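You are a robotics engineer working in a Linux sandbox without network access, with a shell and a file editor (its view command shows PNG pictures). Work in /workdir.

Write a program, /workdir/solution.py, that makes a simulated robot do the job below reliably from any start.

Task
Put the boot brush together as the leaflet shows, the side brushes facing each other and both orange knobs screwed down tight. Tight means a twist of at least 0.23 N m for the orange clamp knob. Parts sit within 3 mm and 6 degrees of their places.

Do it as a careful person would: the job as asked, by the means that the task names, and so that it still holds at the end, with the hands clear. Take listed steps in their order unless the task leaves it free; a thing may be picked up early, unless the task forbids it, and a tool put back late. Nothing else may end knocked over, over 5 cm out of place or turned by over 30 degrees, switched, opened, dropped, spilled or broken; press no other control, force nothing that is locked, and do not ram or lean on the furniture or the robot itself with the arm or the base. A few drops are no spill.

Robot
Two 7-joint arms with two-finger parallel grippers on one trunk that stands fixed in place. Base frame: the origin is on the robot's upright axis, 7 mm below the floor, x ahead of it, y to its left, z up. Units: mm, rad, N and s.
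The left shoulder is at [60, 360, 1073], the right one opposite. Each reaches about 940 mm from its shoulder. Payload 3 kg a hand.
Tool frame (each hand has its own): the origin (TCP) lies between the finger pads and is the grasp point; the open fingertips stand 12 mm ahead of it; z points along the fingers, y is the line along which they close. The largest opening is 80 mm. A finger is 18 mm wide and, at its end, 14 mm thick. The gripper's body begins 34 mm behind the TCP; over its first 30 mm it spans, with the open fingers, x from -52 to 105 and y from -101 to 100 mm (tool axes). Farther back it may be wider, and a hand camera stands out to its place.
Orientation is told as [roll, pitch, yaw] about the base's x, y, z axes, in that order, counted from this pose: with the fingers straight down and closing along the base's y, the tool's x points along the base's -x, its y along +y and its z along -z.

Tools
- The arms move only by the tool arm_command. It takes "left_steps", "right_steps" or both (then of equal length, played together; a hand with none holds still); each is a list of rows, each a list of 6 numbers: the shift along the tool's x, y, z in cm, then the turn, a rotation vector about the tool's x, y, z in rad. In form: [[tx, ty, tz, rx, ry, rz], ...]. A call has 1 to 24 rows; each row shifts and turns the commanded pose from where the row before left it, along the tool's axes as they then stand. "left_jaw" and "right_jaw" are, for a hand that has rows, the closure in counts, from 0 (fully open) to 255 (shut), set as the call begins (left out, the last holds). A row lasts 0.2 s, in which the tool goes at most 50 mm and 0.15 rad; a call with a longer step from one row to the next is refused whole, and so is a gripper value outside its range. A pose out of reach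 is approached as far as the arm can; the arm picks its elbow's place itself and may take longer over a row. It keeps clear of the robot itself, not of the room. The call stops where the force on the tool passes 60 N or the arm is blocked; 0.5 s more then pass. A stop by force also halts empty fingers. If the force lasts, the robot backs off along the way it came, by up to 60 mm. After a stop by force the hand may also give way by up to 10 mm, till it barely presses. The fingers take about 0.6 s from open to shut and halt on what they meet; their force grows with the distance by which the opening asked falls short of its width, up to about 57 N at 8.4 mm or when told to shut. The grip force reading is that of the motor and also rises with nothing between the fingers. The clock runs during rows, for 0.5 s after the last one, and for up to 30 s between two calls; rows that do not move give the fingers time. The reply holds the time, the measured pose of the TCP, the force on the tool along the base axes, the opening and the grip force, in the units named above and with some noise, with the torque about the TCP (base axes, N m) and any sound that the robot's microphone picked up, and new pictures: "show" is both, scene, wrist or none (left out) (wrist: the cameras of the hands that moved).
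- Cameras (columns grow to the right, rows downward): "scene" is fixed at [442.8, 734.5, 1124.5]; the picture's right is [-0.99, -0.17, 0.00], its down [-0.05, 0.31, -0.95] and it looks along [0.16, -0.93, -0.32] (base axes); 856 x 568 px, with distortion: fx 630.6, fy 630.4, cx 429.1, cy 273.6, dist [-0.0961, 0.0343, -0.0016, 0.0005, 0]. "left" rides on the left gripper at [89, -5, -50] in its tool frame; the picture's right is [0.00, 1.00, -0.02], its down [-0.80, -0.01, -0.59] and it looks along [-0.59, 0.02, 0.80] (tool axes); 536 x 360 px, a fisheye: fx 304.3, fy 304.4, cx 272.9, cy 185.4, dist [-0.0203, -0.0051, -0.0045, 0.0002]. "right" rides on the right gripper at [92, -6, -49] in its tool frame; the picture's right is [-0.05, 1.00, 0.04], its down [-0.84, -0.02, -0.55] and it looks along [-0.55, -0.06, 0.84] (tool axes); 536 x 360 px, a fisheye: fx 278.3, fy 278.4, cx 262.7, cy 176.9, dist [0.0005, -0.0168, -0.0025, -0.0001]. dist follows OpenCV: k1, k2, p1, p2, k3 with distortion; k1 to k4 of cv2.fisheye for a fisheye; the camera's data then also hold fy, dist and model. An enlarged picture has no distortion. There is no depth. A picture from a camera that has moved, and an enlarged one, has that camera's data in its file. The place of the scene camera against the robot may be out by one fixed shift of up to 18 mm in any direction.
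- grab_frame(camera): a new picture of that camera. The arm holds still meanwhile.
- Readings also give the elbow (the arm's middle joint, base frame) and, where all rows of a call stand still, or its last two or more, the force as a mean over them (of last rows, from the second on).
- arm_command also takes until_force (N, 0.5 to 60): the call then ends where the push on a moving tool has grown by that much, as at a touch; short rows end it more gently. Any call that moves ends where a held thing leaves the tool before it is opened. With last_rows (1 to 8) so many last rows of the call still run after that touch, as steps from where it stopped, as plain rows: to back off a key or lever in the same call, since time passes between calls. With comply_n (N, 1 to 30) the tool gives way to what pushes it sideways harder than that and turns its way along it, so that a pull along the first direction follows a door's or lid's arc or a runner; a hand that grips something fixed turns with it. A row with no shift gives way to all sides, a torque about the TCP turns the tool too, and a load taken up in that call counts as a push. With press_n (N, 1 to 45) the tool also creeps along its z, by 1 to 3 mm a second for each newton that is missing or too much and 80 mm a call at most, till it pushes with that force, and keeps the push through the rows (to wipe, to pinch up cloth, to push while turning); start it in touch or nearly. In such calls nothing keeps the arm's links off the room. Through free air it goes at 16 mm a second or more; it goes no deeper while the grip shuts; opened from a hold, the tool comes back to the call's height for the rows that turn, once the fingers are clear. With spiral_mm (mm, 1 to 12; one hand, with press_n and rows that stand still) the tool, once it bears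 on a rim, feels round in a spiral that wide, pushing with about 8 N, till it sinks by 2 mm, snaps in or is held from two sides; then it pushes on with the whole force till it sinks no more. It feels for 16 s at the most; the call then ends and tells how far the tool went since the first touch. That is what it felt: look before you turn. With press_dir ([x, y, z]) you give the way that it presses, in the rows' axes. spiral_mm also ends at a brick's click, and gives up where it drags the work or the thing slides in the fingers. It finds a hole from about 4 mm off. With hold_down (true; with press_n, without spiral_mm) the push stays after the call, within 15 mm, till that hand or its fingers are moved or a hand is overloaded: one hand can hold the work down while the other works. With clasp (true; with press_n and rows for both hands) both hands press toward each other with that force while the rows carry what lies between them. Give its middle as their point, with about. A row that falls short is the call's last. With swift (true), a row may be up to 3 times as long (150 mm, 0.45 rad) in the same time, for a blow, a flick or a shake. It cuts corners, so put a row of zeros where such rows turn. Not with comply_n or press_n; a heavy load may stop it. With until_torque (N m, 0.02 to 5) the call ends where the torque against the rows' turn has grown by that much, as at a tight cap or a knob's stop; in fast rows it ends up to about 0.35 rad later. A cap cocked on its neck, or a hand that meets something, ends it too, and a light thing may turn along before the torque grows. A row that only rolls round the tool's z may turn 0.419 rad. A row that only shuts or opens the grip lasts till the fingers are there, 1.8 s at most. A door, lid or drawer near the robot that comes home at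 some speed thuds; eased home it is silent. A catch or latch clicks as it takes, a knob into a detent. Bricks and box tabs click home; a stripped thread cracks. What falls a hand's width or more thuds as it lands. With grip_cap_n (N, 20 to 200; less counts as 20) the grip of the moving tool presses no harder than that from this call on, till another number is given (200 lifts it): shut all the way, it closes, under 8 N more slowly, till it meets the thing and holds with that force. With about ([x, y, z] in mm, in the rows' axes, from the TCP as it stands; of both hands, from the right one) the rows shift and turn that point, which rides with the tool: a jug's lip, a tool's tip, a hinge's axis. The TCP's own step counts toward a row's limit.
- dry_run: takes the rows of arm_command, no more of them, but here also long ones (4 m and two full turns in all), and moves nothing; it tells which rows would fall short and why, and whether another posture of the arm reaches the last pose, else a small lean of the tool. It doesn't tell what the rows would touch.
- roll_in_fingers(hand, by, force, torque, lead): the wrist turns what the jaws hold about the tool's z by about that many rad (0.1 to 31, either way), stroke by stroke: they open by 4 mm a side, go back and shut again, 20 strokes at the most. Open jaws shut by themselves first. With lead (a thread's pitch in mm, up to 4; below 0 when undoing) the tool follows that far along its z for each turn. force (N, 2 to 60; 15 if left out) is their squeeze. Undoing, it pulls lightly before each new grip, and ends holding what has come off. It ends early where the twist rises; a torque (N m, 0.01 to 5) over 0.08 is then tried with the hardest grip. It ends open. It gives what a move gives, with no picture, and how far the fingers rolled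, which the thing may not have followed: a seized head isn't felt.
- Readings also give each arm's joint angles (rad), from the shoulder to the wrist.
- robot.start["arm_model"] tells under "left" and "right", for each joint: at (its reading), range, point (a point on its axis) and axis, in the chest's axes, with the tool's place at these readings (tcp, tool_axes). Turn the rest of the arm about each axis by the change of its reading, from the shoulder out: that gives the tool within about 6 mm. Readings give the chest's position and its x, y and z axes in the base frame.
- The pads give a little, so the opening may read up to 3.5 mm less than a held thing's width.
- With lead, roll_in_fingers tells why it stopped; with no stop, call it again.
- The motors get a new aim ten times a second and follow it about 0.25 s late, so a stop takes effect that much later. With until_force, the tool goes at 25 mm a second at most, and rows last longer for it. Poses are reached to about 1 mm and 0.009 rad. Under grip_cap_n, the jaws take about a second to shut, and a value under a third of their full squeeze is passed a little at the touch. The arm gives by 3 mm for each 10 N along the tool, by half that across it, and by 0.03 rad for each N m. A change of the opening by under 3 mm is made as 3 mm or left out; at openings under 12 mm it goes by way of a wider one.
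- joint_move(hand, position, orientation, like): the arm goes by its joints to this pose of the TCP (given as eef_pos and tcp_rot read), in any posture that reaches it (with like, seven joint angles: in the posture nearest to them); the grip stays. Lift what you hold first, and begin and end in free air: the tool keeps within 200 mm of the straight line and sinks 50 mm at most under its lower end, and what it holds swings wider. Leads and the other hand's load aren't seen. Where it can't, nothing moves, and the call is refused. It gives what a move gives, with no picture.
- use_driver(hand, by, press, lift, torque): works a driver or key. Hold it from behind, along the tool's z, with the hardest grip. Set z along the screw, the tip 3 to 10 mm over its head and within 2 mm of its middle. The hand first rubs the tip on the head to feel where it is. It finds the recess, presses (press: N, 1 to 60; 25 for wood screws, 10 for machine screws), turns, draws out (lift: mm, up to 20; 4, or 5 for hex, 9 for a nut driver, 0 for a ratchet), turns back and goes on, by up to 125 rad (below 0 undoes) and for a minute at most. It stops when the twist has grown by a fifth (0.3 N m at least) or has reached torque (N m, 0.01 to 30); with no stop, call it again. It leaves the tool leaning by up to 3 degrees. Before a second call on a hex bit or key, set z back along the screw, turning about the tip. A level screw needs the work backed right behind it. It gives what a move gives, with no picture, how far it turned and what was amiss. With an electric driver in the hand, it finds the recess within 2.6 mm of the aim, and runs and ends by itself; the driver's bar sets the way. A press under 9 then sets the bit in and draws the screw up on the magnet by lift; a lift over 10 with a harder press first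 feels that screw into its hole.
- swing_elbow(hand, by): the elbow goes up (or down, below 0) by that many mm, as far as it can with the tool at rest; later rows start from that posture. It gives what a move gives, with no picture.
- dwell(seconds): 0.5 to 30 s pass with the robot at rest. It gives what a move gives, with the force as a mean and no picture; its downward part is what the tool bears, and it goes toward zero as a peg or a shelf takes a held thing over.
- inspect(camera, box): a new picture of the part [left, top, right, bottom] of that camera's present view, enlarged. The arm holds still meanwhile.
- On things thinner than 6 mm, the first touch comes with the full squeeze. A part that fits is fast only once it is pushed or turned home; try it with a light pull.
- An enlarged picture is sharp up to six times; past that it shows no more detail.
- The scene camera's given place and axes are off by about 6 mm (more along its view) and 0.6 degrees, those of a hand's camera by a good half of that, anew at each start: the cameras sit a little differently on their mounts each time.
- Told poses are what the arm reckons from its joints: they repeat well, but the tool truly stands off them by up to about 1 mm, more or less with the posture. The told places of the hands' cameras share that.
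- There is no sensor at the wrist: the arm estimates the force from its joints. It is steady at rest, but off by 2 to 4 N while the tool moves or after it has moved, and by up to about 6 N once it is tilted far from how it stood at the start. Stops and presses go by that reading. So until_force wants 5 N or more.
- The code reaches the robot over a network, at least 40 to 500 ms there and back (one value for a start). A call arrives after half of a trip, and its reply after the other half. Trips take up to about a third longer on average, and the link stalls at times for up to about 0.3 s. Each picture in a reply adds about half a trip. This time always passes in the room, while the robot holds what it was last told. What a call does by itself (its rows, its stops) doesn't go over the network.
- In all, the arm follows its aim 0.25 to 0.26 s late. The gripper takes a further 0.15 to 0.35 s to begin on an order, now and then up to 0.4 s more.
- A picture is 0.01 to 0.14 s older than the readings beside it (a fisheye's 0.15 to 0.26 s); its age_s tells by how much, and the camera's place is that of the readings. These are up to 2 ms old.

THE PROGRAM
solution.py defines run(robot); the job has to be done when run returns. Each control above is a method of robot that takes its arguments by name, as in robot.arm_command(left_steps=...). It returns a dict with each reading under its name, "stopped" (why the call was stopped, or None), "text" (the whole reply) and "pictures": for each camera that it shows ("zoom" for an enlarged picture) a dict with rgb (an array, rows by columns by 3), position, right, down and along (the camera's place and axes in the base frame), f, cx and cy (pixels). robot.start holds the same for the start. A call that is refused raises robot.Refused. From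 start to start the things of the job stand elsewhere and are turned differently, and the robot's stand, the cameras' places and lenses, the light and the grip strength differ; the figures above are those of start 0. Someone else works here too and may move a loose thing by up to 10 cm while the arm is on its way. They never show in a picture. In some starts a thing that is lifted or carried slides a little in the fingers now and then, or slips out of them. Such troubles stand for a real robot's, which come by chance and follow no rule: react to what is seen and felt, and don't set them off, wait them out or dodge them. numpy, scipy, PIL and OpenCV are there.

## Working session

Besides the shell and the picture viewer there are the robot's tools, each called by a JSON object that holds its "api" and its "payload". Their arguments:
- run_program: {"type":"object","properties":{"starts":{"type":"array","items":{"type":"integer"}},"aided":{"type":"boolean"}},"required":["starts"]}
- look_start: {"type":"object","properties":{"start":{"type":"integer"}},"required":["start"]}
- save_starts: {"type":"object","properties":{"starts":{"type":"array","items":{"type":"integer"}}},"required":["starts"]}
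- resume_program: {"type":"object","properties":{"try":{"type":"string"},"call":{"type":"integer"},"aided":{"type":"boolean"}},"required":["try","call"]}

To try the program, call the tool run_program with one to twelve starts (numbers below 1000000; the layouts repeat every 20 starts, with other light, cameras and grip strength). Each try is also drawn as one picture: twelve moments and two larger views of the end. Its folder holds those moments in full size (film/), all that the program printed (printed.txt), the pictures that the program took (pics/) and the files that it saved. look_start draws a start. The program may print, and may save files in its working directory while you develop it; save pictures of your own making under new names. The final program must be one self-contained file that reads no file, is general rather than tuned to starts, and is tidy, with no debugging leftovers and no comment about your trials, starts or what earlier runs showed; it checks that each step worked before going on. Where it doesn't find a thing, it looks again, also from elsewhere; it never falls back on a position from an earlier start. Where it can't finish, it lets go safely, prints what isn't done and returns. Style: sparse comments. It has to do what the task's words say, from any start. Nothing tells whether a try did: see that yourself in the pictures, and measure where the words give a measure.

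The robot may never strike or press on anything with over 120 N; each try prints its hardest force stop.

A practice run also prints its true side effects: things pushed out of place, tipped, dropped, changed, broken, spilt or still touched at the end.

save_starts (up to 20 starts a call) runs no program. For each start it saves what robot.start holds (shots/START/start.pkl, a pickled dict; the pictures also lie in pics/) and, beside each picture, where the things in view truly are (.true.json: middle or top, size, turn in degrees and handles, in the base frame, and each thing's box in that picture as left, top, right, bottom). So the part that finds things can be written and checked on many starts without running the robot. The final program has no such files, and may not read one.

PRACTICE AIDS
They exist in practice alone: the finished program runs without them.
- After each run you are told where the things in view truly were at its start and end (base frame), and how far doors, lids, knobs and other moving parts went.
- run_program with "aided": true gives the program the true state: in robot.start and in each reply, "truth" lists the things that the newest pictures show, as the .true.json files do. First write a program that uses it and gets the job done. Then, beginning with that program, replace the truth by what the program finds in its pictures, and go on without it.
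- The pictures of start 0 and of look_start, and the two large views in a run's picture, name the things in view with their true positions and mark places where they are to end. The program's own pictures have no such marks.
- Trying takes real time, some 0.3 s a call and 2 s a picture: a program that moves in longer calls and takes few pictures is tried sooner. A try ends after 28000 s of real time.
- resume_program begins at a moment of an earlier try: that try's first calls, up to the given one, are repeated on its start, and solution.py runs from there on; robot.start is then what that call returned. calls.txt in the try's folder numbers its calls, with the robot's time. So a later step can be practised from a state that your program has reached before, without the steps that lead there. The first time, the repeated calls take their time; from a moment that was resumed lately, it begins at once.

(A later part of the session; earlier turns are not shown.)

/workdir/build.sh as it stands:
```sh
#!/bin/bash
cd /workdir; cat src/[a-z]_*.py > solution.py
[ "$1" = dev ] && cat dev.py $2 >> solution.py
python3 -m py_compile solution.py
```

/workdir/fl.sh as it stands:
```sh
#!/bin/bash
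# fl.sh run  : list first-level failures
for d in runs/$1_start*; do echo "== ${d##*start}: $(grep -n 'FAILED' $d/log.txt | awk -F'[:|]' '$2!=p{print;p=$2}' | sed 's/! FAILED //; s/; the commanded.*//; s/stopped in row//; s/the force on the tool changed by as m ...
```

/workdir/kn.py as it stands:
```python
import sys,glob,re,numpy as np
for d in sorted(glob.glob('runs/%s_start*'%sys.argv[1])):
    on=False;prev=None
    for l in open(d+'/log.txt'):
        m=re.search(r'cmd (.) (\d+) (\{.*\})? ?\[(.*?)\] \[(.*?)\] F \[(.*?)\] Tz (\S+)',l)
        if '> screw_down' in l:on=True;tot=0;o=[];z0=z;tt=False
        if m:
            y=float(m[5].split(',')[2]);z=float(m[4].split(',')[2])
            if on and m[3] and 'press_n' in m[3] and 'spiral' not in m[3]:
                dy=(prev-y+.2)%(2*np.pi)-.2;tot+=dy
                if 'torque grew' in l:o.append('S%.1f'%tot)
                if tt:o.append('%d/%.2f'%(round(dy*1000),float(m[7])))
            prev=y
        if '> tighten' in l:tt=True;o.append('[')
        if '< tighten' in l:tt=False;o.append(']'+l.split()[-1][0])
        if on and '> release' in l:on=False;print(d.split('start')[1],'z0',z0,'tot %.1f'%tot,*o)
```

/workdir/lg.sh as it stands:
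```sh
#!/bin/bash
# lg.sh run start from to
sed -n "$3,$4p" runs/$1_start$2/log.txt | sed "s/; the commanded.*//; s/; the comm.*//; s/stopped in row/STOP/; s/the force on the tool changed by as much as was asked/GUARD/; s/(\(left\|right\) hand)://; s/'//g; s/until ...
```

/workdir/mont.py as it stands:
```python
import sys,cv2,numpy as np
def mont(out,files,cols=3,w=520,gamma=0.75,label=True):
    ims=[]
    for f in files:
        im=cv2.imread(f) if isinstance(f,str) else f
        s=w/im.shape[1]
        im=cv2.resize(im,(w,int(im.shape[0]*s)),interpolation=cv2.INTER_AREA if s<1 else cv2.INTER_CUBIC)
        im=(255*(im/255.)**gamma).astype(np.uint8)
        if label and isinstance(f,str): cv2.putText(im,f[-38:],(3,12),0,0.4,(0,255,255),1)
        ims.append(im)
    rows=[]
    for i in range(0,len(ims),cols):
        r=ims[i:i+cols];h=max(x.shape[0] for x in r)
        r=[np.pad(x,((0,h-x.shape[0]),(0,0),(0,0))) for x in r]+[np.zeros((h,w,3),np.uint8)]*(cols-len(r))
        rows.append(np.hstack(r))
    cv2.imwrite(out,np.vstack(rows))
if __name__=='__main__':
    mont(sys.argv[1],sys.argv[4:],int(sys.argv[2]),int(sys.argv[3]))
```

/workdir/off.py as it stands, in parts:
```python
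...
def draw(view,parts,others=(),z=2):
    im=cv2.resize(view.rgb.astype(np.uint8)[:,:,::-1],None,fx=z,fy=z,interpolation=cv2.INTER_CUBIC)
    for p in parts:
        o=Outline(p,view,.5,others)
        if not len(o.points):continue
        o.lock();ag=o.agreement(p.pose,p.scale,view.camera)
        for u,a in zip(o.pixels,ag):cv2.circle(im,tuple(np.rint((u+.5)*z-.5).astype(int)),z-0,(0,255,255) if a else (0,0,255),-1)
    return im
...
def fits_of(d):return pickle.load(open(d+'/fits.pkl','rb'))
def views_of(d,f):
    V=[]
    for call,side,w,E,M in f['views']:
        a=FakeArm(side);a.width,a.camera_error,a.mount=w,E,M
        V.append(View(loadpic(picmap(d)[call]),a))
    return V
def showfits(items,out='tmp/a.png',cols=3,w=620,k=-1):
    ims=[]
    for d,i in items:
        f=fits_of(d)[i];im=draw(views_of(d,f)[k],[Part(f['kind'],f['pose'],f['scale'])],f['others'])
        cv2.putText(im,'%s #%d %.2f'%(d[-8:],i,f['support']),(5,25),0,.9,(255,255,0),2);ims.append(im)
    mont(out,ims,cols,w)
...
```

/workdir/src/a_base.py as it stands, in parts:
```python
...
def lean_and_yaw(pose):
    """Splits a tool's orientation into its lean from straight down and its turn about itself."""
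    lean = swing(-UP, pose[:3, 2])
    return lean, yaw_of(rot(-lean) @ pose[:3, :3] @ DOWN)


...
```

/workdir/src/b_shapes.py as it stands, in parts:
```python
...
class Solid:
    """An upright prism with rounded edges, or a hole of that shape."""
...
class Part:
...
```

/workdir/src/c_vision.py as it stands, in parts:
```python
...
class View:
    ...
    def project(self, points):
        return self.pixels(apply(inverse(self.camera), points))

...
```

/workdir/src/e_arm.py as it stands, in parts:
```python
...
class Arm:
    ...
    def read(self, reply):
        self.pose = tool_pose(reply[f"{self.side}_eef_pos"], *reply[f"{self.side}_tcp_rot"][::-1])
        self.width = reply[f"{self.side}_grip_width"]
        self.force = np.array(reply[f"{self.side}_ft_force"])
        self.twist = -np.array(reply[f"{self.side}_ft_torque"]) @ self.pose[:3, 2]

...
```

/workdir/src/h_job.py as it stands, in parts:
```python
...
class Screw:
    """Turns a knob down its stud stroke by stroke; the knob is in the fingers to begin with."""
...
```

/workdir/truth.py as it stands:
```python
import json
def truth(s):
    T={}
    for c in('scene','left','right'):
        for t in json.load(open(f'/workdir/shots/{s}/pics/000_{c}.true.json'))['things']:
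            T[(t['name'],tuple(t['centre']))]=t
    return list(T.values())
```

View /workdir/tmp/a.png

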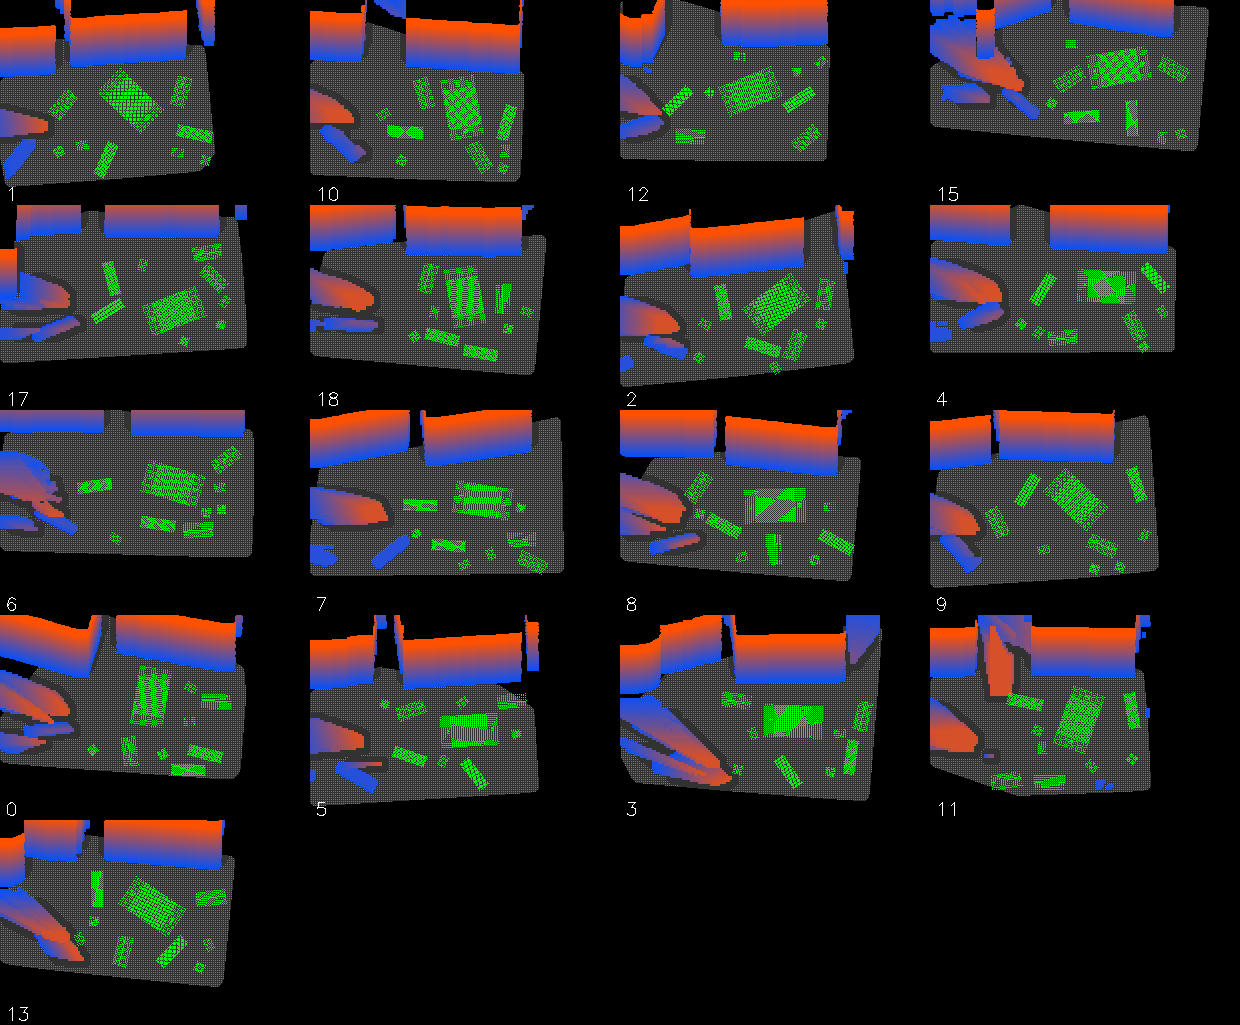

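```bash
cd /workdir; python3 - <<'EOF'
s=open('dev.py').read()
s=s.replace("('__init__', 'undone', 'turn', 'work')","('__init__', 'undone', 'work', 'plan', 'check_hold', 'put_in')")
s=s.replace("    wrapm(Bench, 'survey')\n","    for n in ('survey', 'hunt', 'examine', 'touch_rim', 'refind_base'): wrapm(Bench, n, lambda r: '' if r is None else str(r))\n    for n in ('run', 'tighten'): wrapm(Screw, n, lambda r: '' if r is None else str(r))\n    S['log'] = log; globals()['_S'] = S\n    sr = Screw.regrip\n    Screw.regrip = lambda s: (log('regrip left %.1f' % (s.height - s.seat_height)), sr(s))\n")
s=s.replace("(m[0].arm.side, m[0].cost, m[0].opening, np.round(m[0].pose[:3, 3]), np.round(lean_and_yaw(m[0].pose)[0], 2), 'seat' if m[1] else 'RELAY', ps(m[2].pose))","(m.grasp.arm.side, m.grasp.cost, m.grasp.opening, np.round(m.grasp.pose[:3, 3]), np.round(lean_and_yaw(m.grasp.pose)[0], 2), 'seat' if m.seat else 'RELAY' if m.face is None else 'TURN', ps(m.target.pose))")
s=s.replace("fits.append(dict(who=who,","fits.append(dict(riders=[(r.material, r.low, r.high) for r in part.riders], who=who,")
s=s.replace("in ('refit', '<listcomp>', '<genexpr>')","in ('refit', 'recheck', 'best_fit', '<listcomp>', '<genexpr>')")
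open('dev.py','w').write(s)
s=open('off.py').read()
s=s.replace("[Part(f['kind'],f['pose'],f['scale'])]","[part_of(f)]")
s+='''
def part_of(f):return Part(f['kind'],f['pose'],f['scale'],[Solid(m,h-l,l[2],(l+h)[:2]/2,fuzz=3) for m,l,h in f.get('riders',())])
'''
open('off.py','w').write(s)
s=open('kn.py').read().replace("> screw_down","> run")
s=s.replace("        if '> tighten' in l:tt=True;o.append('[')","        if 'regrip left' in l:left=l.split()[-1]\n        if '> tighten' in l:tt=True;o.append('left'+left+'[')")
open('kn.py','w').write(s)
EOF
./build.sh dev; python3 t6.py 18
```

```text
18 tR4 tL4 rR-0 rL2 sL11 sR11 kR2 kL1 4s
```

{"api": "run_program", "payload": {"starts": [1,2,4,5,6,7,15,17], "aided": true}}

```text
start 1: the program ran to its end; ended at 847 s after 372 calls; force stops 0; side effects: none; picture: runs/022_start1/film.png
truly, at the start (base frame, mm): boot brush base middle [634.0, 96.0, 794.0], turned 46.0 degrees; flat tread brush middle [399.0, 194.0, 764.0], turned 156.0 degrees; black riser middle [457.0, 288.0, 766.0], turned 9.0 degrees; dark side brush middle [619.0, 366.0, 761.0], turned -130.0 degrees; flat tread brush middle [503.0, -160.0, 764.0], turned 78.0 degrees; black riser middle [428.0, -92.0, 766.0], turned 175.0 degrees; dark side brush middle [671.0, -106.0, 761.0], turned 73.0 degrees; orange clamp knob middle [431.0, 383.0, 753.0], turned -151.0 degrees; orange clamp knob middle [396.0, -204.0, 753.0], turned 162.0 degrees; silver stud middle [449.0, 516.0, 767.0], turned -38.0 degrees; boot brush leaflet middle [882.0, 109.0, 884.0], turned -86.0 degrees; red heel stud middle [414.0, 544.0, 769.0], turned -38.0 degrees; stud leaflet middle [826.0, 633.0, 884.0], turned -87.0 degrees; long stud block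 middle [396.0, 558.0, 754.0], turned -38.0 degrees; silver stud middle [378.0, 572.0, 767.0], turned -38.0 degrees
truly, at the end (base frame, mm): boot brush base middle [634.0, 96.0, 794.0], turned 47.0 degrees; flat tread brush middle [609.0, 118.0, 776.0], turned 47.0 degrees; black riser middle [698.0, 164.0, 778.0], turned 46.0 degrees; dark side brush middle [689.0, 155.0, 815.0], turned -134.0 degrees; flat tread brush middle [657.0, 73.0, 776.0], turned 47.0 degrees; black riser middle [569.0, 28.0, 778.0], turned -133.0 degrees; dark side brush middle [578.0, 37.0, 815.0], turned 47.0 degrees; orange clamp knob middle [698.0, 164.0, 839.0], turned -57.0 degrees; orange clamp knob middle [569.0, 28.0, 839.0], turned 125.0 degrees; silver stud middle [449.0, 516.0, 767.0], turned -38.0 degrees; red heel stud middle [414.0, 544.0, 769.0], turned -38.0 degrees; silver stud middle [378.0, 572.0, 767.0], turned -38.0 degrees; long stud block middle [396.0, 558.0, 754.0], turned -38.0 degrees; silver stud middle [343.0, 599.0, 767.0], turned -38.0 degrees
0

start 2: the program ran to its end; ended at 1116 s after 483 calls; force stops 0; side effects: none; picture: runs/022_start2/film.png
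truly, at the start (base frame, mm): boot brush base middle [641.0, -8.0, 790.0], turned -53.0 degrees; flat tread brush middle [470.0, 47.0, 761.0], turned 72.0 degrees; black riser middle [561.0, 278.0, 763.0], turned 149.0 degrees; dark side brush middle [476.0, -82.0, 757.0], turned -113.0 degrees; flat tread brush middle [649.0, 206.0, 761.0], turned 11.0 degrees; black riser middle [387.0, -3.0, 763.0], turned 126.0 degrees; dark side brush middle [679.0, -203.0, 757.0], turned -100.0 degrees; orange clamp knob middle [428.0, 302.0, 750.0], turned 148.0 degrees; orange clamp knob middle [562.0, -186.0, 750.0], turned 154.0 degrees; silver stud middle [434.0, 386.0, 763.0], turned -111.0 degrees; red heel stud middle [450.0, 428.0, 766.0], turned -111.0 degrees; silver stud middle [466.0, 470.0, 763.0], turned -111.0 degrees; long stud block middle [458.0, 449.0, 750.0], turned -111.0 degrees; silver stud middle [481.0, 513.0, 763.0], turned -111.0 degrees; boot brush leaflet middle [861.0, 118.0, 878.0], turned -84.0 degrees
truly, at the end (base frame, mm): boot brush base middle [638.0, -12.0, 790.0], turned -55.0 degrees; flat tread brush middle [665.0, 8.0, 773.0], turned 125.0 degrees; black riser middle [692.0, -88.0, 774.0], turned 125.0 degrees; dark side brush middle [591.0, 55.0, 812.0], turned -54.0 degrees; flat tread brush middle [611.0, -31.0, 773.0], turned 125.0 degrees; black riser middle [584.0, 66.0, 774.0], turned 125.0 degrees; dark side brush middle [684.0, -78.0, 812.0], turned 126.0 degrees; orange clamp knob middle [584.0, 65.0, 836.0], turned 101.0 degrees; orange clamp knob middle [692.0, -89.0, 836.0], turned -123.0 degrees; red heel stud middle [450.0, 428.0, 766.0], turned -111.0 degrees; silver stud middle [466.0, 470.0, 763.0], turned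 -111.0 degrees; silver stud middle [434.0, 386.0, 763.0], turned -111.0 degrees; silver stud middle [481.0, 513.0, 763.0], turned -111.0 degrees; long stud block middle [458.0, 449.0, 750.0], turned -111.0 degrees
truly, parts that move: light switch rocker turns from -7 (shut) to 7 (open) degrees: 7 at the start, 7 to 7 on the way, 7 at the end
4 the riser does not sit right; no riser in sight; the side brush has shifted in the fingers

start 4: the program ran to its end; ended at 664 s after 298 calls; force stops 0; side effects: none; picture: runs/022_start4/film.png
truly, at the start (base frame, mm): boot brush base middle [711.0, -88.0, 781.0], turned 87.0 degrees; flat tread brush middle [701.0, 166.0, 753.0], turned -33.0 degrees; black riser middle [528.0, 183.0, 754.0], turned -125.0 degrees; dark side brush middle [507.0, 87.0, 749.0], turned -174.0 degrees; flat tread brush middle [746.0, -281.0, 753.0], turned -138.0 degrees; black riser middle [611.0, -311.0, 754.0], turned 122.0 degrees; dark side brush middle [552.0, -201.0, 749.0], turned 118.0 degrees; orange clamp knob middle [561.0, 253.0, 742.0], turned 48.0 degrees; orange clamp knob middle [470.0, -236.0, 742.0], turned -144.0 degrees; silver stud middle [632.0, 367.0, 756.0], turned -59.0 degrees; red heel stud middle [609.0, 406.0, 759.0], turned -59.0 degrees; long stud block middle [598.0, 425.0, 743.0], turned -59.0 degrees; silver stud middle [586.0, 445.0, 756.0], turned -59.0 degrees
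truly, at the end (base frame, mm): boot brush base middle [709.0, -89.0, 781.0], turned 88.0 degrees; flat tread brush middle [678.0, -88.0, 764.0], turned -92.0 degrees; black riser middle [706.0, -178.0, 766.0], turned 87.0 degrees; dark side brush middle [507.0, 87.0, 749.0], turned -174.0 degrees; flat tread brush middle [740.0, -89.0, 764.0], turned -92.0 degrees; black riser middle [712.0, 1.0, 766.0], turned 91.0 degrees; dark side brush middle [552.0, -201.0, 749.0], turned 118.0 degrees; orange clamp knob middle [561.0, 253.0, 742.0], turned 48.0 degrees; orange clamp knob middle [470.0, -236.0, 742.0], turned -144.0 degrees; silver stud middle [586.0, 445.0, 756.0], turned -59.0 degrees; silver stud middle [563.0, 483.0, 756.0], turned -59.0 degrees; red heel stud middle [609.0, 406.0, 759.0], turned -59.0 degrees; long stud block middle [598.0, 425.0, 743.0], turned -59.0 degrees; silver stud middle [632.0, 367.0, 756.0], turned -59.0 degrees; short stud block middle [514.0, 623.0, 743.0], turned -90.0 degrees
truly, parts that move: light switch rocker turns from -7 (shut) to 7 (open) degrees: 7 at the start, 7 to 7 on the way, 7 at the end
8 the tread brush is not where it was; the riser does not sit right; no riser in sight; no way to take the riser; Not fitted: riser, side brush, side brush, knob, knob

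start 5: the program ran to its end; ended at 729 s after 342 calls; force stops 0; side effects: none; picture: runs/022_start5/film.png
truly, at the start (base frame, mm): boot brush base middle [576.0, -19.0, 794.0], turned -86.0 degrees; flat tread brush middle [472.0, 220.0, 767.0], turned 71.0 degrees; black riser middle [453.0, 86.0, 768.0], turned -123.0 degrees; dark side brush middle [656.0, 214.0, 763.0], turned 20.0 degrees; flat tread brush middle [402.0, -39.0, 767.0], turned 37.0 degrees; black riser middle [689.0, 8.0, 768.0], turned 37.0 degrees; dark side brush middle [693.0, -190.0, 763.0], turned -177.0 degrees; orange clamp knob middle [681.0, 319.0, 756.0], turned -14.0 degrees; orange clamp knob middle [562.0, -208.0, 756.0], turned -171.0 degrees; boot brush leaflet middle [856.0, 13.0, 891.0], turned -86.0 degrees; silver stud middle [358.0, 376.0, 770.0], turned -120.0 degrees
truly, at the end (base frame, mm): boot brush base middle [575.0, -19.0, 794.0], turned -84.0 degrees; flat tread brush middle [544.0, -22.0, 778.0], turned -84.0 degrees; black riser middle [566.0, 70.0, 779.0], turned -85.0 degrees; dark side brush middle [566.0, 58.0, 814.0], turned -84.0 degrees; flat tread brush middle [605.0, -16.0, 778.0], turned 96.0 degrees; black riser middle [584.0, -107.0, 779.0], turned -85.0 degrees; dark side brush middle [582.0, -95.0, 814.0], turned 96.0 degrees; orange clamp knob middle [584.0, -107.0, 837.0], turned -108.0 degrees; orange clamp knob middle [566.0, 69.0, 837.0], turned -151.0 degrees; red heel stud middle [381.0, 414.0, 773.0], turned -120.0 degrees; long stud block middle [392.0, 434.0, 757.0], turned -120.0 degrees; silver stud middle [358.0, 376.0, 770.0], turned -120.0 degrees
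truly, parts that move: light switch rocker turns from -7 (shut) to 7 (open) degrees: 7 at the start, 7 to 7 on the way, 7 at the end
0

start 6: the program ran to its end; ended at 900 s after 454 calls; force stops 0; side effects: none; picture: runs/022_start6/film.png
truly, at the start (base frame, mm): boot brush base middle [743.0, -73.0, 786.0], turned -107.0 degrees; flat tread brush middle [582.0, -14.0, 758.0], turned 82.0 degrees; black riser middle [524.0, 156.0, 759.0], turned 149.0 degrees; dark side brush middle [558.0, -175.0, 754.0], turned -177.0 degrees; flat tread brush middle [734.0, 240.0, 758.0], turned -82.0 degrees; black riser middle [728.0, -262.0, 759.0], turned 9.0 degrees; dark side brush middle [839.0, -286.0, 754.0], turned 38.0 degrees; orange clamp knob middle [627.0, -206.0, 747.0], turned -94.0 degrees; orange clamp knob middle [639.0, -268.0, 747.0], turned -178.0 degrees; silver stud middle [569.0, 338.0, 761.0], turned -117.0 degrees; red heel stud middle [590.0, 378.0, 763.0], turned -117.0 degrees; long stud block middle [600.0, 398.0, 748.0], turned -117.0 degrees; silver stud middle [610.0, 418.0, 761.0], turned -117.0 degrees; silver stud middle [631.0, 458.0, 761.0], turned -117.0 degrees; short stud block middle [591.0, 588.0, 748.0], turned -91.0 degrees
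truly, at the end (base frame, mm): boot brush base middle [739.0, -78.0, 786.0], turned -107.0 degrees; flat tread brush middle [710.0, -68.0, 769.0], turned 73.0 degrees; black riser middle [767.0, 9.0, 771.0], turned 73.0 degrees; dark side brush middle [716.0, -153.0, 807.0], turned 73.0 degrees; flat tread brush middle [770.0, -87.0, 769.0], turned -107.0 degrees; black riser middle [713.0, -165.0, 771.0], turned 72.0 degrees; dark side brush middle [763.0, -3.0, 807.0], turned -108.0 degrees; orange clamp knob middle [627.0, -206.0, 747.0], turned -94.0 degrees; orange clamp knob middle [712.0, -165.0, 830.0], turned -149.0 degrees; red heel stud middle [590.0, 378.0, 763.0], turned -117.0 degrees; silver stud middle [569.0, 338.0, 761.0], turned -117.0 degrees; silver stud middle [610.0, 418.0, 761.0], turned -117.0 degrees; silver stud middle [631.0, 458.0, 761.0], turned -117.0 degrees; long stud block middle [600.0, 398.0, 748.0], turned -117.0 degrees
8 the tread brush is not where it was; ose now lies on the row's line, as far along as the tool got; the riser has shifted in the fingers; the right arm fell short of its goal; Not fitted: knob, knob

start 7: the program ran to its end; ended at 523 s after 230 calls; force stops 0; side effects: none; picture: runs/022_start7/film.png
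truly, at the start (base frame, mm): boot brush base middle [676.0, -72.0, 789.0], turned 81.0 degrees; flat tread brush middle [496.0, 64.0, 762.0], turned -94.0 degrees; black riser middle [419.0, 0.0, 763.0], turned 25.0 degrees; dark side brush middle [520.0, -230.0, 758.0], turned -176.0 degrees; flat tread brush middle [657.0, 178.0, 762.0], turned 88.0 degrees; black riser middle [462.0, -104.0, 763.0], turned -64.0 degrees; dark side brush middle [428.0, -271.0, 758.0], turned 153.0 degrees; orange clamp knob middle [544.0, 193.0, 751.0], turned -165.0 degrees; orange clamp knob middle [646.0, -224.0, 751.0], turned 167.0 degrees; silver stud middle [509.0, 243.0, 765.0], turned -51.0 degrees; red heel stud middle [480.0, 278.0, 768.0], turned -51.0 degrees; boot brush leaflet middle [929.0, -43.0, 871.0], turned -81.0 degrees; long stud block middle [466.0, 295.0, 752.0], turned -51.0 degrees; silver stud middle [452.0, 313.0, 765.0], turned -51.0 degrees
truly, at the end (base frame, mm): boot brush base middle [675.0, -72.0, 789.0], turned 81.0 degrees; flat tread brush middle [705.0, -76.0, 773.0], turned -99.0 degrees; black riser middle [662.0, -159.0, 774.0], turned 81.0 degrees; dark side brush middle [520.0, -230.0, 758.0], turned -176.0 degrees; flat tread brush middle [644.0, -68.0, 773.0], turned 81.0 degrees; black riser middle [688.0, 15.0, 774.0], turned -99.0 degrees; dark side brush middle [428.0, -271.0, 758.0], turned 153.0 degrees; orange clamp knob middle [544.0, 193.0, 751.0], turned -165.0 degrees; orange clamp knob middle [646.0, -224.0, 751.0], turned 167.0 degrees; silver stud middle [424.0, 348.0, 765.0], turned -51.0 degrees; silver stud middle [452.0, 313.0, 765.0], turned -51.0 degrees; red heel stud middle [480.0, 278.0, 768.0], turned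 -51.0 degrees; long stud block middle [466.0, 295.0, 752.0], turned -51.0 degrees; silver stud middle [509.0, 243.0, 765.0], turned -51.0 degrees; short stud block middle [445.0, 595.0, 765.0], turned -107.0 degrees
8 the riser does not sit right; no riser in sight; Not fitted: riser, side brush, side brush, knob, knob

start 15: the program ran to its end; ended at 1162 s after 552 calls; force stops 0; side effects: none; picture: runs/022_start15/film.png
truly, at the start (base frame, mm): boot brush base middle [768.0, -138.0, 791.0], turned 100.0 degrees; flat tread brush middle [570.0, 12.0, 762.0], turned -87.0 degrees; black riser middle [861.0, 49.0, 764.0], turned 0.0 degrees; dark side brush middle [721.0, 60.0, 758.0], turned -147.0 degrees; flat tread brush middle [565.0, -190.0, 762.0], turned 2.0 degrees; black riser middle [487.0, -309.0, 764.0], turned -96.0 degrees; dark side brush middle [761.0, -355.0, 758.0], turned 150.0 degrees; orange clamp knob middle [623.0, 131.0, 751.0], turned 147.0 degrees; orange clamp knob middle [502.0, -386.0, 751.0], turned -163.0 degrees; silver stud middle [588.0, 205.0, 765.0], turned -129.0 degrees; red heel stud middle [616.0, 239.0, 767.0], turned -129.0 degrees; silver stud middle [645.0, 274.0, 765.0], turned -129.0 degrees; long stud block middle [630.0, 257.0, 751.0], turned -129.0 degrees
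truly, at the end (base frame, mm): boot brush base middle [798.0, 39.0, 791.0], turned -110.0 degrees; flat tread brush middle [767.0, 50.0, 774.0], turned -110.0 degrees; black riser middle [830.0, 127.0, 775.0], turned -111.0 degrees; dark side brush middle [770.0, -37.0, 812.0], turned 70.0 degrees; flat tread brush middle [829.0, 28.0, 774.0], turned -110.0 degrees; black riser middle [765.0, -50.0, 775.0], turned 69.0 degrees; dark side brush middle [826.0, 115.0, 812.0], turned -110.0 degrees; orange clamp knob middle [627.0, 145.0, 751.0], turned 179.0 degrees; orange clamp knob middle [765.0, -49.0, 837.0], turned -95.0 degrees; silver stud middle [645.0, 274.0, 765.0], turned -129.0 degrees; red heel stud middle [616.0, 239.0, 767.0], turned -129.0 degrees; silver stud middle [673.0, 309.0, 765.0], turned -129.0 degrees; silver stud middle [588.0, 205.0, 765.0], turned -129.0 degrees; long stud block middle [630.0, 257.0, 751.0], turned -129.0 degrees; short stud block middle [674.0, 497.0, 751.0], turned -86.0 degrees
8 the riser has shifted in the fingers; a part slipped out of the fingers; the knob did not go into its seat; the right arm fell short of its goal; Not fitted: knob, knob

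start 17: the program ran to its end; ended at 831 s after 353 calls; force stops 0; side effects: none; picture: runs/022_start17/film.png
truly, at the start (base frame, mm): boot brush base middle [614.0, -79.0, 790.0], turned -69.0 degrees; flat tread brush middle [614.0, 187.0, 762.0], turned -59.0 degrees; black riser middle [798.0, 47.0, 763.0], turned -104.0 degrees; dark side brush middle [745.0, -237.0, 758.0], turned 136.0 degrees; flat tread brush middle [744.0, 172.0, 762.0], turned 14.0 degrees; black riser middle [652.0, -281.0, 763.0], turned -129.0 degrees; dark side brush middle [847.0, -211.0, 758.0], turned -171.0 degrees; orange clamp knob middle [494.0, -118.0, 751.0], turned 68.0 degrees; orange clamp knob middle [561.0, -265.0, 751.0], turned -100.0 degrees; silver stud middle [566.0, 340.0, 766.0], turned -68.0 degrees; red heel stud middle [549.0, 382.0, 768.0], turned -68.0 degrees; long stud block middle [541.0, 403.0, 752.0], turned -68.0 degrees; silver stud middle [532.0, 424.0, 766.0], turned -68.0 degrees; silver stud middle [515.0, 465.0, 766.0], turned -68.0 degrees
truly, at the end (base frame, mm): boot brush base middle [614.0, -78.0, 790.0], turned -70.0 degrees; flat tread brush middle [644.0, -67.0, 773.0], turned -70.0 degrees; black riser middle [645.0, -162.0, 775.0], turned -70.0 degrees; dark side brush middle [588.0, -5.0, 810.0], turned -70.0 degrees; flat tread brush middle [585.0, -89.0, 773.0], turned -70.0 degrees; black riser middle [583.0, 5.0, 775.0], turned -70.0 degrees; dark side brush middle [641.0, -150.0, 810.0], turned 110.0 degrees; orange clamp knob middle [645.0, -161.0, 833.0], turned 178.0 degrees; orange clamp knob middle [584.0, 5.0, 833.0], turned 46.0 degrees; silver stud middle [532.0, 424.0, 766.0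], turned -68.0 degrees; silver stud middle [515.0, 465.0, 766.0], turned -68.0 degrees; red heel stud middle [549.0, 382.0, 768.0], turned -68.0 degrees; long stud block middle [541.0, 403.0, 752.0], turned -68.0 degrees; silver stud middle [566.0, 340.0, 766.0], turned -68.0 degrees; short stud block middle [519.0, 610.0, 752.0], turned -86.0 degrees
0
```

```bash
cd /workdir; ./fl.sh 022; python3 kn.py 022; for s in 1 2 4 5 6 7 15 17; do echo == $s; grep -h -e 'sits riser' runs/022_start$s/log.txt | sed 's/  */ /g' | cut -c1-150 | head -2;  grep -h 'measure_base' runs/022_start$s/log.txt | sed -n '18p;$p' | sed 's/.*ERR//' | tr '\n' ' '; grep '< touch' runs/022_start$s/log.txt; done
```

```text
== 1: 
== 15: 255:134|278 line_up the riser has shifted in the fingers;359:194|408 line_up a part slipped out of the fingers;564:308|702 fit the knob did not go into its seat;691:406|905 run the right arm fell short of its goal;759:449|980 release the right arm fell short of its goal;838:502|1076 release the right arm fell short of its goal;909:548|1152 release the right arm fell short of its goal;
== 17: 
== 2: 214:108|253 check_seat the riser does not sit right;297:150|348 check_seat the riser does not sit right;350:178|420 approach no riser in sight;452:231|556 line_up the side brush has shifted in the fingers;
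== 4: 92:42|97 approach the tread brush is not where it was;313:166|356 check_seat the riser does not sit right;368:196|424 approach no riser in sight;421:225|495 approach no riser in sight;475:255|568 approach no riser in sight;530:285|641 next_move no way to take the riser;552:298|663 next_move no way to take the riser;
== 5: 
== 6: 92:42|87 approach the tread brush is not where it was;137:66|139 approach  2 (left hand): GUARD;228:116|250 approach  2 (left hand): GUARD;260:136|282 approach  2 (left hand): GUARD;298:159|320 take  1 (left hand): GUARD;500:276|557 line_up the riser has shifted in the fingers;763:449|889 release the right arm fell short of its goal;
== 7: 236:122|264 check_seat the riser does not sit right;269:136|286 approach no riser in sight;308:154|335 approach no riser in sight;348:173|381 approach no riser in sight;388:192|429 approach no riser in sight;419:205|452 approach no riser in sight;467:229|516 approach no riser in sight;
1 z0 856.7 tot 42.6 S42.4 left-0.1[ 0/-0.01 88/0.23 98/0.60 91/0.67 ]T
1 z0 857.2 tot 42.7 S42.4 left0.8[ 0/-0.17 82/0.17 100/0.40 94/0.53 ]T
15 z0 853.9 tot 42.7
15 z0 846.7 tot 3.2 S2.9 left1.0[ 6/-0.15 83/0.17 95/0.66 96/0.57 ]T
15 z0 845.9 tot 6.6 S6.3 left-0.5[ 2/0.01 85/0.23 92/0.61 103/0.60 ]T
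15 z0 845.8 tot 3.5 S3.2 left0.1[ -3/0.15 87/0.27 94/0.62 103/0.45 97/0.37 ]T
17 z0 847.8 tot 38.9 S38.7 left-0.6[ 2/0.04 87/0.48 91/0.59 ]T
17 z0 847.3 tot 38.9 S38.7 left-0.7[ 0/0.16 80/0.52 100/0.59 ]T
2 z0 855.6 tot 45.2 S38.7 left3.7[ 0/0.04 103/0.06 94/0.09 100/0.05 103/-0.04 ]F S44.9 left2.5[ 0/-0.17 84/0.37 99/0.66 92/0.34 ]T
2 z0 853.1 tot 45.2 S44.8 left-0.8[ 0/0.01 87/-0.22 95/0.05 100/0.86 91/1.02 ]T
5 z0 851.6 tot 33.4 S33.1 left-0.7[ -2/0.16 91/0.30 94/0.60 99/0.75 ]T
5 z0 851.2 tot 33.4 S33.2 left-0.5[ 0/0.00 84/0.32 95/0.68 ]T
6 z0 846.4 tot 39.2 S39.1 left-0.1[ 0/-0.26 82/0.61 94/0.87 ]T
== 1
105|237 fit#78 sits riser sup 0.96 n 70 d [ 0.9 0.6 -0.8 0. 0. -0.5] [699.9 163.7 757.9] y45.8 t0.0 ERR [0.9 0.7 1.2] -0.2 tilt 0
127|284 fit#86 sits riser sup 0.56 n 86 d [ 0.1 0.4 -0.6 0. 0. 1.6] [569.9 27.9 758.1] y47.9 t0.0 ERR [ 0.9 -0.1 1.4] 0.9 tilt 0
 [ 0.5 -0.2  1.7] 0.3 tilt 0  [ 0.6 -0.2  3.4] 0.3 tilt 0 37|81 < touch_rim 763.8
== 2
108|253 fit#85 sits riser sup 0.46 n 108 d [ 0.1 0.7 -0.4 0. 0. -0.1] [585. 68.2 753.4] y126.1 t0.0 ERR [1. 0.2 0.8] 0.1 tilt 0
150|348 fit#115 sits riser sup 0.78 n 119 d [1.2 3.3 2.7 0. 0. 0.8] [697.2 -82.2 756.5] y126.9 t0.0 ERR [2.2 1.8 4. ] 0.9 tilt 0
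 [-0.1 -0.7  2.7] -0.3 tilt 0  [-0.1 -0.7  2.7] -0.3 tilt 0 37|80 < touch_rim 758.8
== 4
127|274 fit#97 sits riser sup 1.00 n 63 d [ 0.1 0.7 -1.4 0. 0. 2.5] [712. 1.4 745.5] y90.5 t0.0 ERR [-0. 0.4 -0.3] -0.5 tilt 0
166|356 fit#106 sits riser sup 0.54 n 105 d [ 1.2 -1.4 0.8 0. 0. -3.8] [ 706.7 -179.3 747.6] y84.2 t0.0 ERR [ 0.7 -1.3 1.8] -2.8 tilt 0
 [-0.4  0.6  3.3] 0.3 tilt 0  [-0.4  0.6  2.5] 0.3 tilt 0 37|77 < touch_rim 751.5
== 5
104|230 fit#78 sits riser sup 0.70 n 115 d [-0.6 -0.2 0.8 0. 0. -0.1] [562.3 68.2 761.5] y96.1 t0.0 ERR [-0.7 0.2 2.6] 1.1 tilt 0
125|272 fit#86 sits riser sup 0.91 n 67 d [-0. -0.8 -1.2 0. 0. -0.1] [ 581.8 -108.6 759.6] y96.0 t0.0 ERR [ 0.8 -0.6 0.7] -0.0 tilt 0
 [-0.1  1.6  1.6] 0.2 tilt 0  [-0.1  1.7  3.2] 0.2 tilt 0 37|74 < touch_rim 765.6
== 6
263|530 fit#156 sits riser sup 0.76 n 120 d [ 2.7 -0.9 3.6 0. 0. 1.3] [ 715.5 -164. 755.5] y74.1 t0.0 ERR [ 4.5 -1. 5.2] 2.1 tilt 0
321|634 fit#174 sits riser sup 0.66 n 85 d [-0.5 -0.6 1.7 0. 0. -0.8] [766.2 10. 753.5] y71.8 t0.0 ERR [0.2 0. 3.3] -1.2 tilt 0
 [1.  0.9 0.2] 0.4 tilt 0  [1.1 1.1 3.5] 0.4 tilt 0 37|70 < touch_rim 756.8
== 7
101|222 fit#79 sits riser sup 0.72 n 111 d [-0.5 -0.9 2. 0. 0. 1.1] [687.5 15. 757.8] y82.5 t0.0 ERR [-0.5 0. 3.8] 1.5 tilt 0
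122|264 fit#87 sits riser sup 0.53 n 107 d [ 0.4 -0.3 0.6 0. 0. -0.6] [ 661.7 -159.8 756.3] y80.9 t0.0 ERR [-0.3 -0.8 2.3] -0.1 tilt 0
 [-0.3 -0.   1.8] 0.2 tilt 0  [-0.3  0.   3.1] 0.2 tilt 0 37|81 < touch_rim 760.5
== 15
101|211 fit#80 sits riser sup 0.75 n 118 d [-0.4 -1.3 1.4 0. 0. 1.1] [750.2 -45.5 756.5] y101.0 t0.0 ERR [-0.8 -0.5 2.8] 1.0 tilt 0
185|392 fit#107 sits riser sup 0.60 n 116 d [ 1.2 -0.1 2.7 0. 0. -1.4] [ 784.4 -227.9 757.8] y97.5 t0.0 ERR [0.4 0.1 4. ] -0.5 tilt 0
 [-1.   0.5  1.5] -0.2 tilt 0  [-0.9  0.5  2.6] -0.2 tilt 0 37|77 < touch_rim 760.1
== 17
101|235 fit#79 sits riser sup 1.00 n 67 d [ 0.1 0.4 -0.9 0. 0. -0.4] [581.1 4.5 754.7] y110.8 t0.0 ERR [ 0.1 0.5 -0.1] -0.2 tilt 0
123|287 fit#87 sits riser sup 0.96 n 67 d [ 0.2 -0.4 -1.3 0. 0. -0.5] [ 645.6 -162.7 754.3] y110.7 t0.0 ERR [ 0.6 -0.7 -0.6] -0.3 tilt 0
 [0.  0.3 0.8] 0.2 tilt 0  [0.  0.3 2.2] 0.2 tilt 0 37|85 < touch_rim 760.4
```

```bash
cd /workdir; for s in 1 2 4 5 6 7 15 17; do grep -h 'discover' runs/022_start$s/log.txt | grep -v 'sup 0.[0-7]' | sed 's/.*ERR \[//; s/\].*//' | awk '{s+=$3;n++}END{printf "%.1f/%d ", s/n,n}'; done; echo; python3 - <<'EOF'
from off import *
ims=[]
for s,i in ((2,85),(7,87),(2,115)):
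    d=f'runs/022_start{s}';f=fits_of(d)[i]
    for v in views_of(d,f):
        p=part_of(f);im=draw(v,[p],f['others'],4);c=(v.project(p.centre)*4).astype(int);im=np.pad(im,((250,250),(250,250),(0,0)));ims.append(im[c[1]+50:c[1]+450,c[0]:c[0]+500])
mont('tmp/a.png',ims[::2]+ims[1::2],3,400,.6)
EOF
./lg.sh 022 15 540 692 200 | grep -v -e '> ' -e 'track_base' | awk 'NR<40 || NR>108'
```

```text
2.2/8 0.5/7 1.6/8 1.4/8 1.6/8 1.4/8 0.8/8 1.3/8 
297|656 cmd r 2 {force: 12} [753.8 -48.3 882.1] [0.003 -0.009 -2.611] F [-0.2 -0.2 0.1] Tz 0.06 w 30.1 
298|656 fit#151 check_hold knob sup 1.00 n 40 d [-0.1 -0.1 0 0 0 0 ] [753.7 -48.4 859.3] y-127.2 t0.2 ERR [-0.3 -0.3 1.7] -0.2
298|656 fit#152 check_hold knob sup 1.00 n 40 d [-0.1 -0.1 0 0 0.4 0 ] [753.8 -48.3 859.3] y-127.2 t0.2 ERR [-0.2 -0.3 1.7] -0.2
299|657 cmd r 2 {force: 12} [754.5 -53.5 882.2] [0.003 -0.009 -2.611] F [-1.4 -0.4 -0.5] Tz -0.04 w 30.1 
300|657 fit#155 check_hold knob sup 1.00 n 40 d [0. 0 0 0 0 0.] [754.3 -53.8 859.3] y-127.1 t0.2 ERR [-0.7 0.2 1.7] -0.1
300|657 fit#156 check_hold knob sup 1.00 n 40 d [0.2 0 -0.1 0 0.5 0 ] [754.5 -53.7 859.4] y-127.1 t0.3 ERR [-0.6 0.3 1.8] -0.1
301|658 cmd r 2 {force: 12} [754.3 -53.2 881.8] [-0.002 -0.007 -2.618] F [-1.4 -1.7 -0.2] Tz -0.07 w 30.1 
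302|660 cmd r 2 {force: 7} [754.7 -53.6 869.8] [-0.002 -0.007 -2.618] F [-0.3 -0.1 0.0] Tz 0.06 w 30.1 
303|662 cmd r 17 {force: 6} [755.1 -53.4 861.8] [-0.002 -0.007 -2.616] F [-0.3 0.6 1.0] Tz 0.04 w 30.1 STOP 9 GUARD
304|680 cmd r 5 {press_n: 9 spiral_mm: 3} [755.4 -57.2 861.7] [-0.003 0.0 -2.625] F [2.5 1.1 6.9] Tz -0.12 w 30.1 [the right tool went since the first touch: [0.4 -3.8 0.0]]
304|680 < feel_in False
305|681 cmd r 7 {force: 6} [755.0 -57.3 861.7] [-0.002 0.0 -2.617] F [3.1 0.2 -1.1] Tz 0.05 w 30.1 STOP 3 GUARD
306|698 cmd r 5 {press_n: 9 spiral_mm: 4} [755.6 -57.6 861.6] [-0.003 -0.002 -2.627] F [-2.5 -2.5 7.9] Tz -0.1 w 30.1 [the right tool went since the first touch: [0.8 -0.3 0.0]]
306|698 < feel_in False
307|700 cmd r 7 {force: 6} [755.6 -57.6 861.6] [-0.003 0.0 -2.618] F [-1.6 -0.4 -0.3] Tz -0.05 w 30.1 STOP 6 GUARD
307|700 < start_knob False
308|702 cmd r 6 [754.7 -56.2 881.9] [-0.003 -0.002 -2.618] F [-0.4 1.0 0.1] Tz -0.15 w 30.1 
308|702 ! FAILED fit the knob did not go into its seat
308|702 ! FAILED step the knob did not go into its seat
310|705 cmd r 3 [754.6 -56.3 903.3] [-0.003 -0.002 -2.618] F [-1.7 -0.5 0.3] Tz -0.15 w 30.1 
311|707 cmd r 8 [663.6 24.3 903.3] [0.0 -0.007 2.866] F [-0.9 -0.2 0.4] Tz -0.14 w 30.1 
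312|712 cmd r 4 {force: 12} [663.6 24.1 806.1] [0.0 -0.007 2.866] F [-1.3 0.2 0.3] Tz -0.01 w 30.1 
313|714 cmd r 2 {force: 8} [663.5 23.5 781.1] [0.0 -0.007 2.866] F [-0.6 1.0 0.1] Tz 0.02 w 30.1 
314|717 cmd r 12 {force: 6} [664.0 23.9 766.7] [-0.002 -0.003 2.866] F [0.6 -0.4 3.1] Tz 0.16 w 30.1 
315|718 cmd r 1 {right_jaw: 108} [663.3 23.6 764.9] [0.002 -0.011 2.866] F [-0.8 0.3 -0.5] Tz -0.03 w 46.2 
316|720 cmd r 5 [663.7 23.5 794.8] [0.002 -0.011 2.866] F [-0.9 0.2 -0.4] Tz -0.13 w 46.2 
317|722 cmd r 6 [664.6 23.9 902.6] [0.002 -0.011 2.866] F [0.0 0.7 0.1] Tz -0.11 w 46.2 
318|727 cmd r 24 [674.7 -98.7 1063.2] [0.032 0.288 0.113] F [-0.3 -0.2 -0.6] Tz -0.09 w 46.2 
319|728 cmd r 2 [675.7 -104.0 1070.3] [-0.002 0.3 0.0] F [-1.3 0.0 -0.2] Tz -0.13 w 46.2 
320|729 cmd r 1 {right_jaw: 0} [675.8 -104.0 1070.3] [-0.002 0.3 0.0] F [-1.3 0.4 -0.3] Tz -0.09 w 80.0 
322|731 cmd r 5 [555.7 -204.2 1070.2] [-0.003 0.45 0.0] F [-0.5 0.1 -0.9] Tz -0.03 w 80.0 
324|733 cmd r 6 [454.7 -394.0 1070.4] [-0.002 0.402 0.0] F [-1.4 0.5 -1.2] Tz -0.17 w 80.0 
326|736 cmd l 10 [674.9 103.1 1069.6] [0.004 0.309 0.002] F [0.0 -1.0 0.0] Tz -0.12 w 80.0 
328|738 cmd l 5 [554.8 204.1 1069.4] [-0.002 0.449 -0.002] F [-1.4 -0.9 -0.1] Tz -0.08 w 80.0 
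330|741 cmd l 6 [456.0 393.3 1070.0] [-0.002 0.405 -0.002] F [0.2 -0.2 -0.2] Tz -0.06 w 80.0 
331|741 fit#159 survey knob sup 0.92 n 248 d [-0.3 -0.1 0 0 0 1. ] [623. 130.8 743.3] y11.6 t0.0 ERR [0 -0.2 0.7] -0.4
331|741 fit#160 survey knob sup 0.93 n 361 d [-0.2 -0.8 0 0 0 -1.7] [663.8 23.2 743.3] y-175.1 t0.0 ERR [-0.2 -0.8 0.7] -2.1
332|744 cmd r 1 {right_jaw: 95} [455.2 -393.6 1070.4] [-0.002 0.402 0.0] F [-0.7 0.4 -1.1] Tz -0.04 w 49.9 
333|747 cmd r 13 [664.2 23.6 903.0] [-0.002 0.002 -0.309] F [0.0 0.7 0.1] Tz -0.12 w 49.9 
394|880 cmd r 10 {press_n: 20 torque: 0.33} [754.7 -56.9 847.9] [0.0 0.0 -1.349] F [-6.3 -3.2 20.3] Tz -0.05 w 30.4 
394|880 regrip left 1.5
395|882 cmd r 5 [754.7 -56.9 847.9] [0.0 0.0 -1.354] F [-2.0 -1.0 11.6] Tz -0.01 w 30.4 
396|884 cmd r 1 {right_jaw: 113} [754.7 -56.9 847.8] [0.0 0.0 -1.354] F [-1.0 0.3 0.2] Tz -0.03 w 44.3 
397|885 cmd r 2 [753.7 -57.0 843.0] [0.0 0.0 -1.354] F [-0.7 0.5 1.0] Tz 0.03 w 44.3 
398|888 cmd r 12 [754.3 -57.8 842.1] [-0.001 0.002 -2.918] F [-0.8 -0.1 -0.2] Tz -0.07 w 44.3 
399|890 cmd r 1 {right_jaw: 255} [754.0 -56.9 842.2] [0.0 0.002 -2.922] F [-1.6 0.0 1.0] Tz 0.09 w 30.4 
400|892 cmd r 10 {press_n: 20 torque: 0.33} [755.2 -55.9 842.0] [0.0 0.002 2.163] F [-4.0 -1.3 20.8] Tz 0.02 w 30.4 
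401|895 cmd r 10 {press_n: 20 torque: 0.33} [756.1 -55.8 841.9] [0.0 0.002 0.963] F [-0.6 -0.2 19.1] Tz 0.02 w 30.4 
402|898 cmd r 10 {press_n: 20 torque: 0.33} [756.7 -56.6 841.6] [0.002 0.0 -0.243] F [0.2 -1.2 18.9] Tz 0.06 w 30.4 
403|900 cmd r 10 {press_n: 20 torque: 0.33} [756.0 -57.5 841.3] [0.002 -0.002 -1.349] F [-2.2 -3.6 21.5] Tz -0.04 w 30.4 
403|900 regrip left 0.6
404|902 cmd r 5 [756.0 -57.5 841.3] [0.002 -0.002 -1.349] F [0.4 -1.8 13.1] Tz 0.0 w 30.4 
405|904 cmd r 1 {right_jaw: 113} [755.9 -57.4 841.3] [0.002 -0.002 -1.347] F [-0.3 0.8 1.2] Tz -0.03 w 44.6 
406|905 cmd r 4 [754.4 -56.6 840.8] [0.002 -0.002 -1.347] F [-0.4 1.4 0.9] Tz -0.04 w 44.6 
406|905 ! FAILED run the right arm fell short of its goal
406|905 ! FAILED fit the right arm fell short of its goal
```

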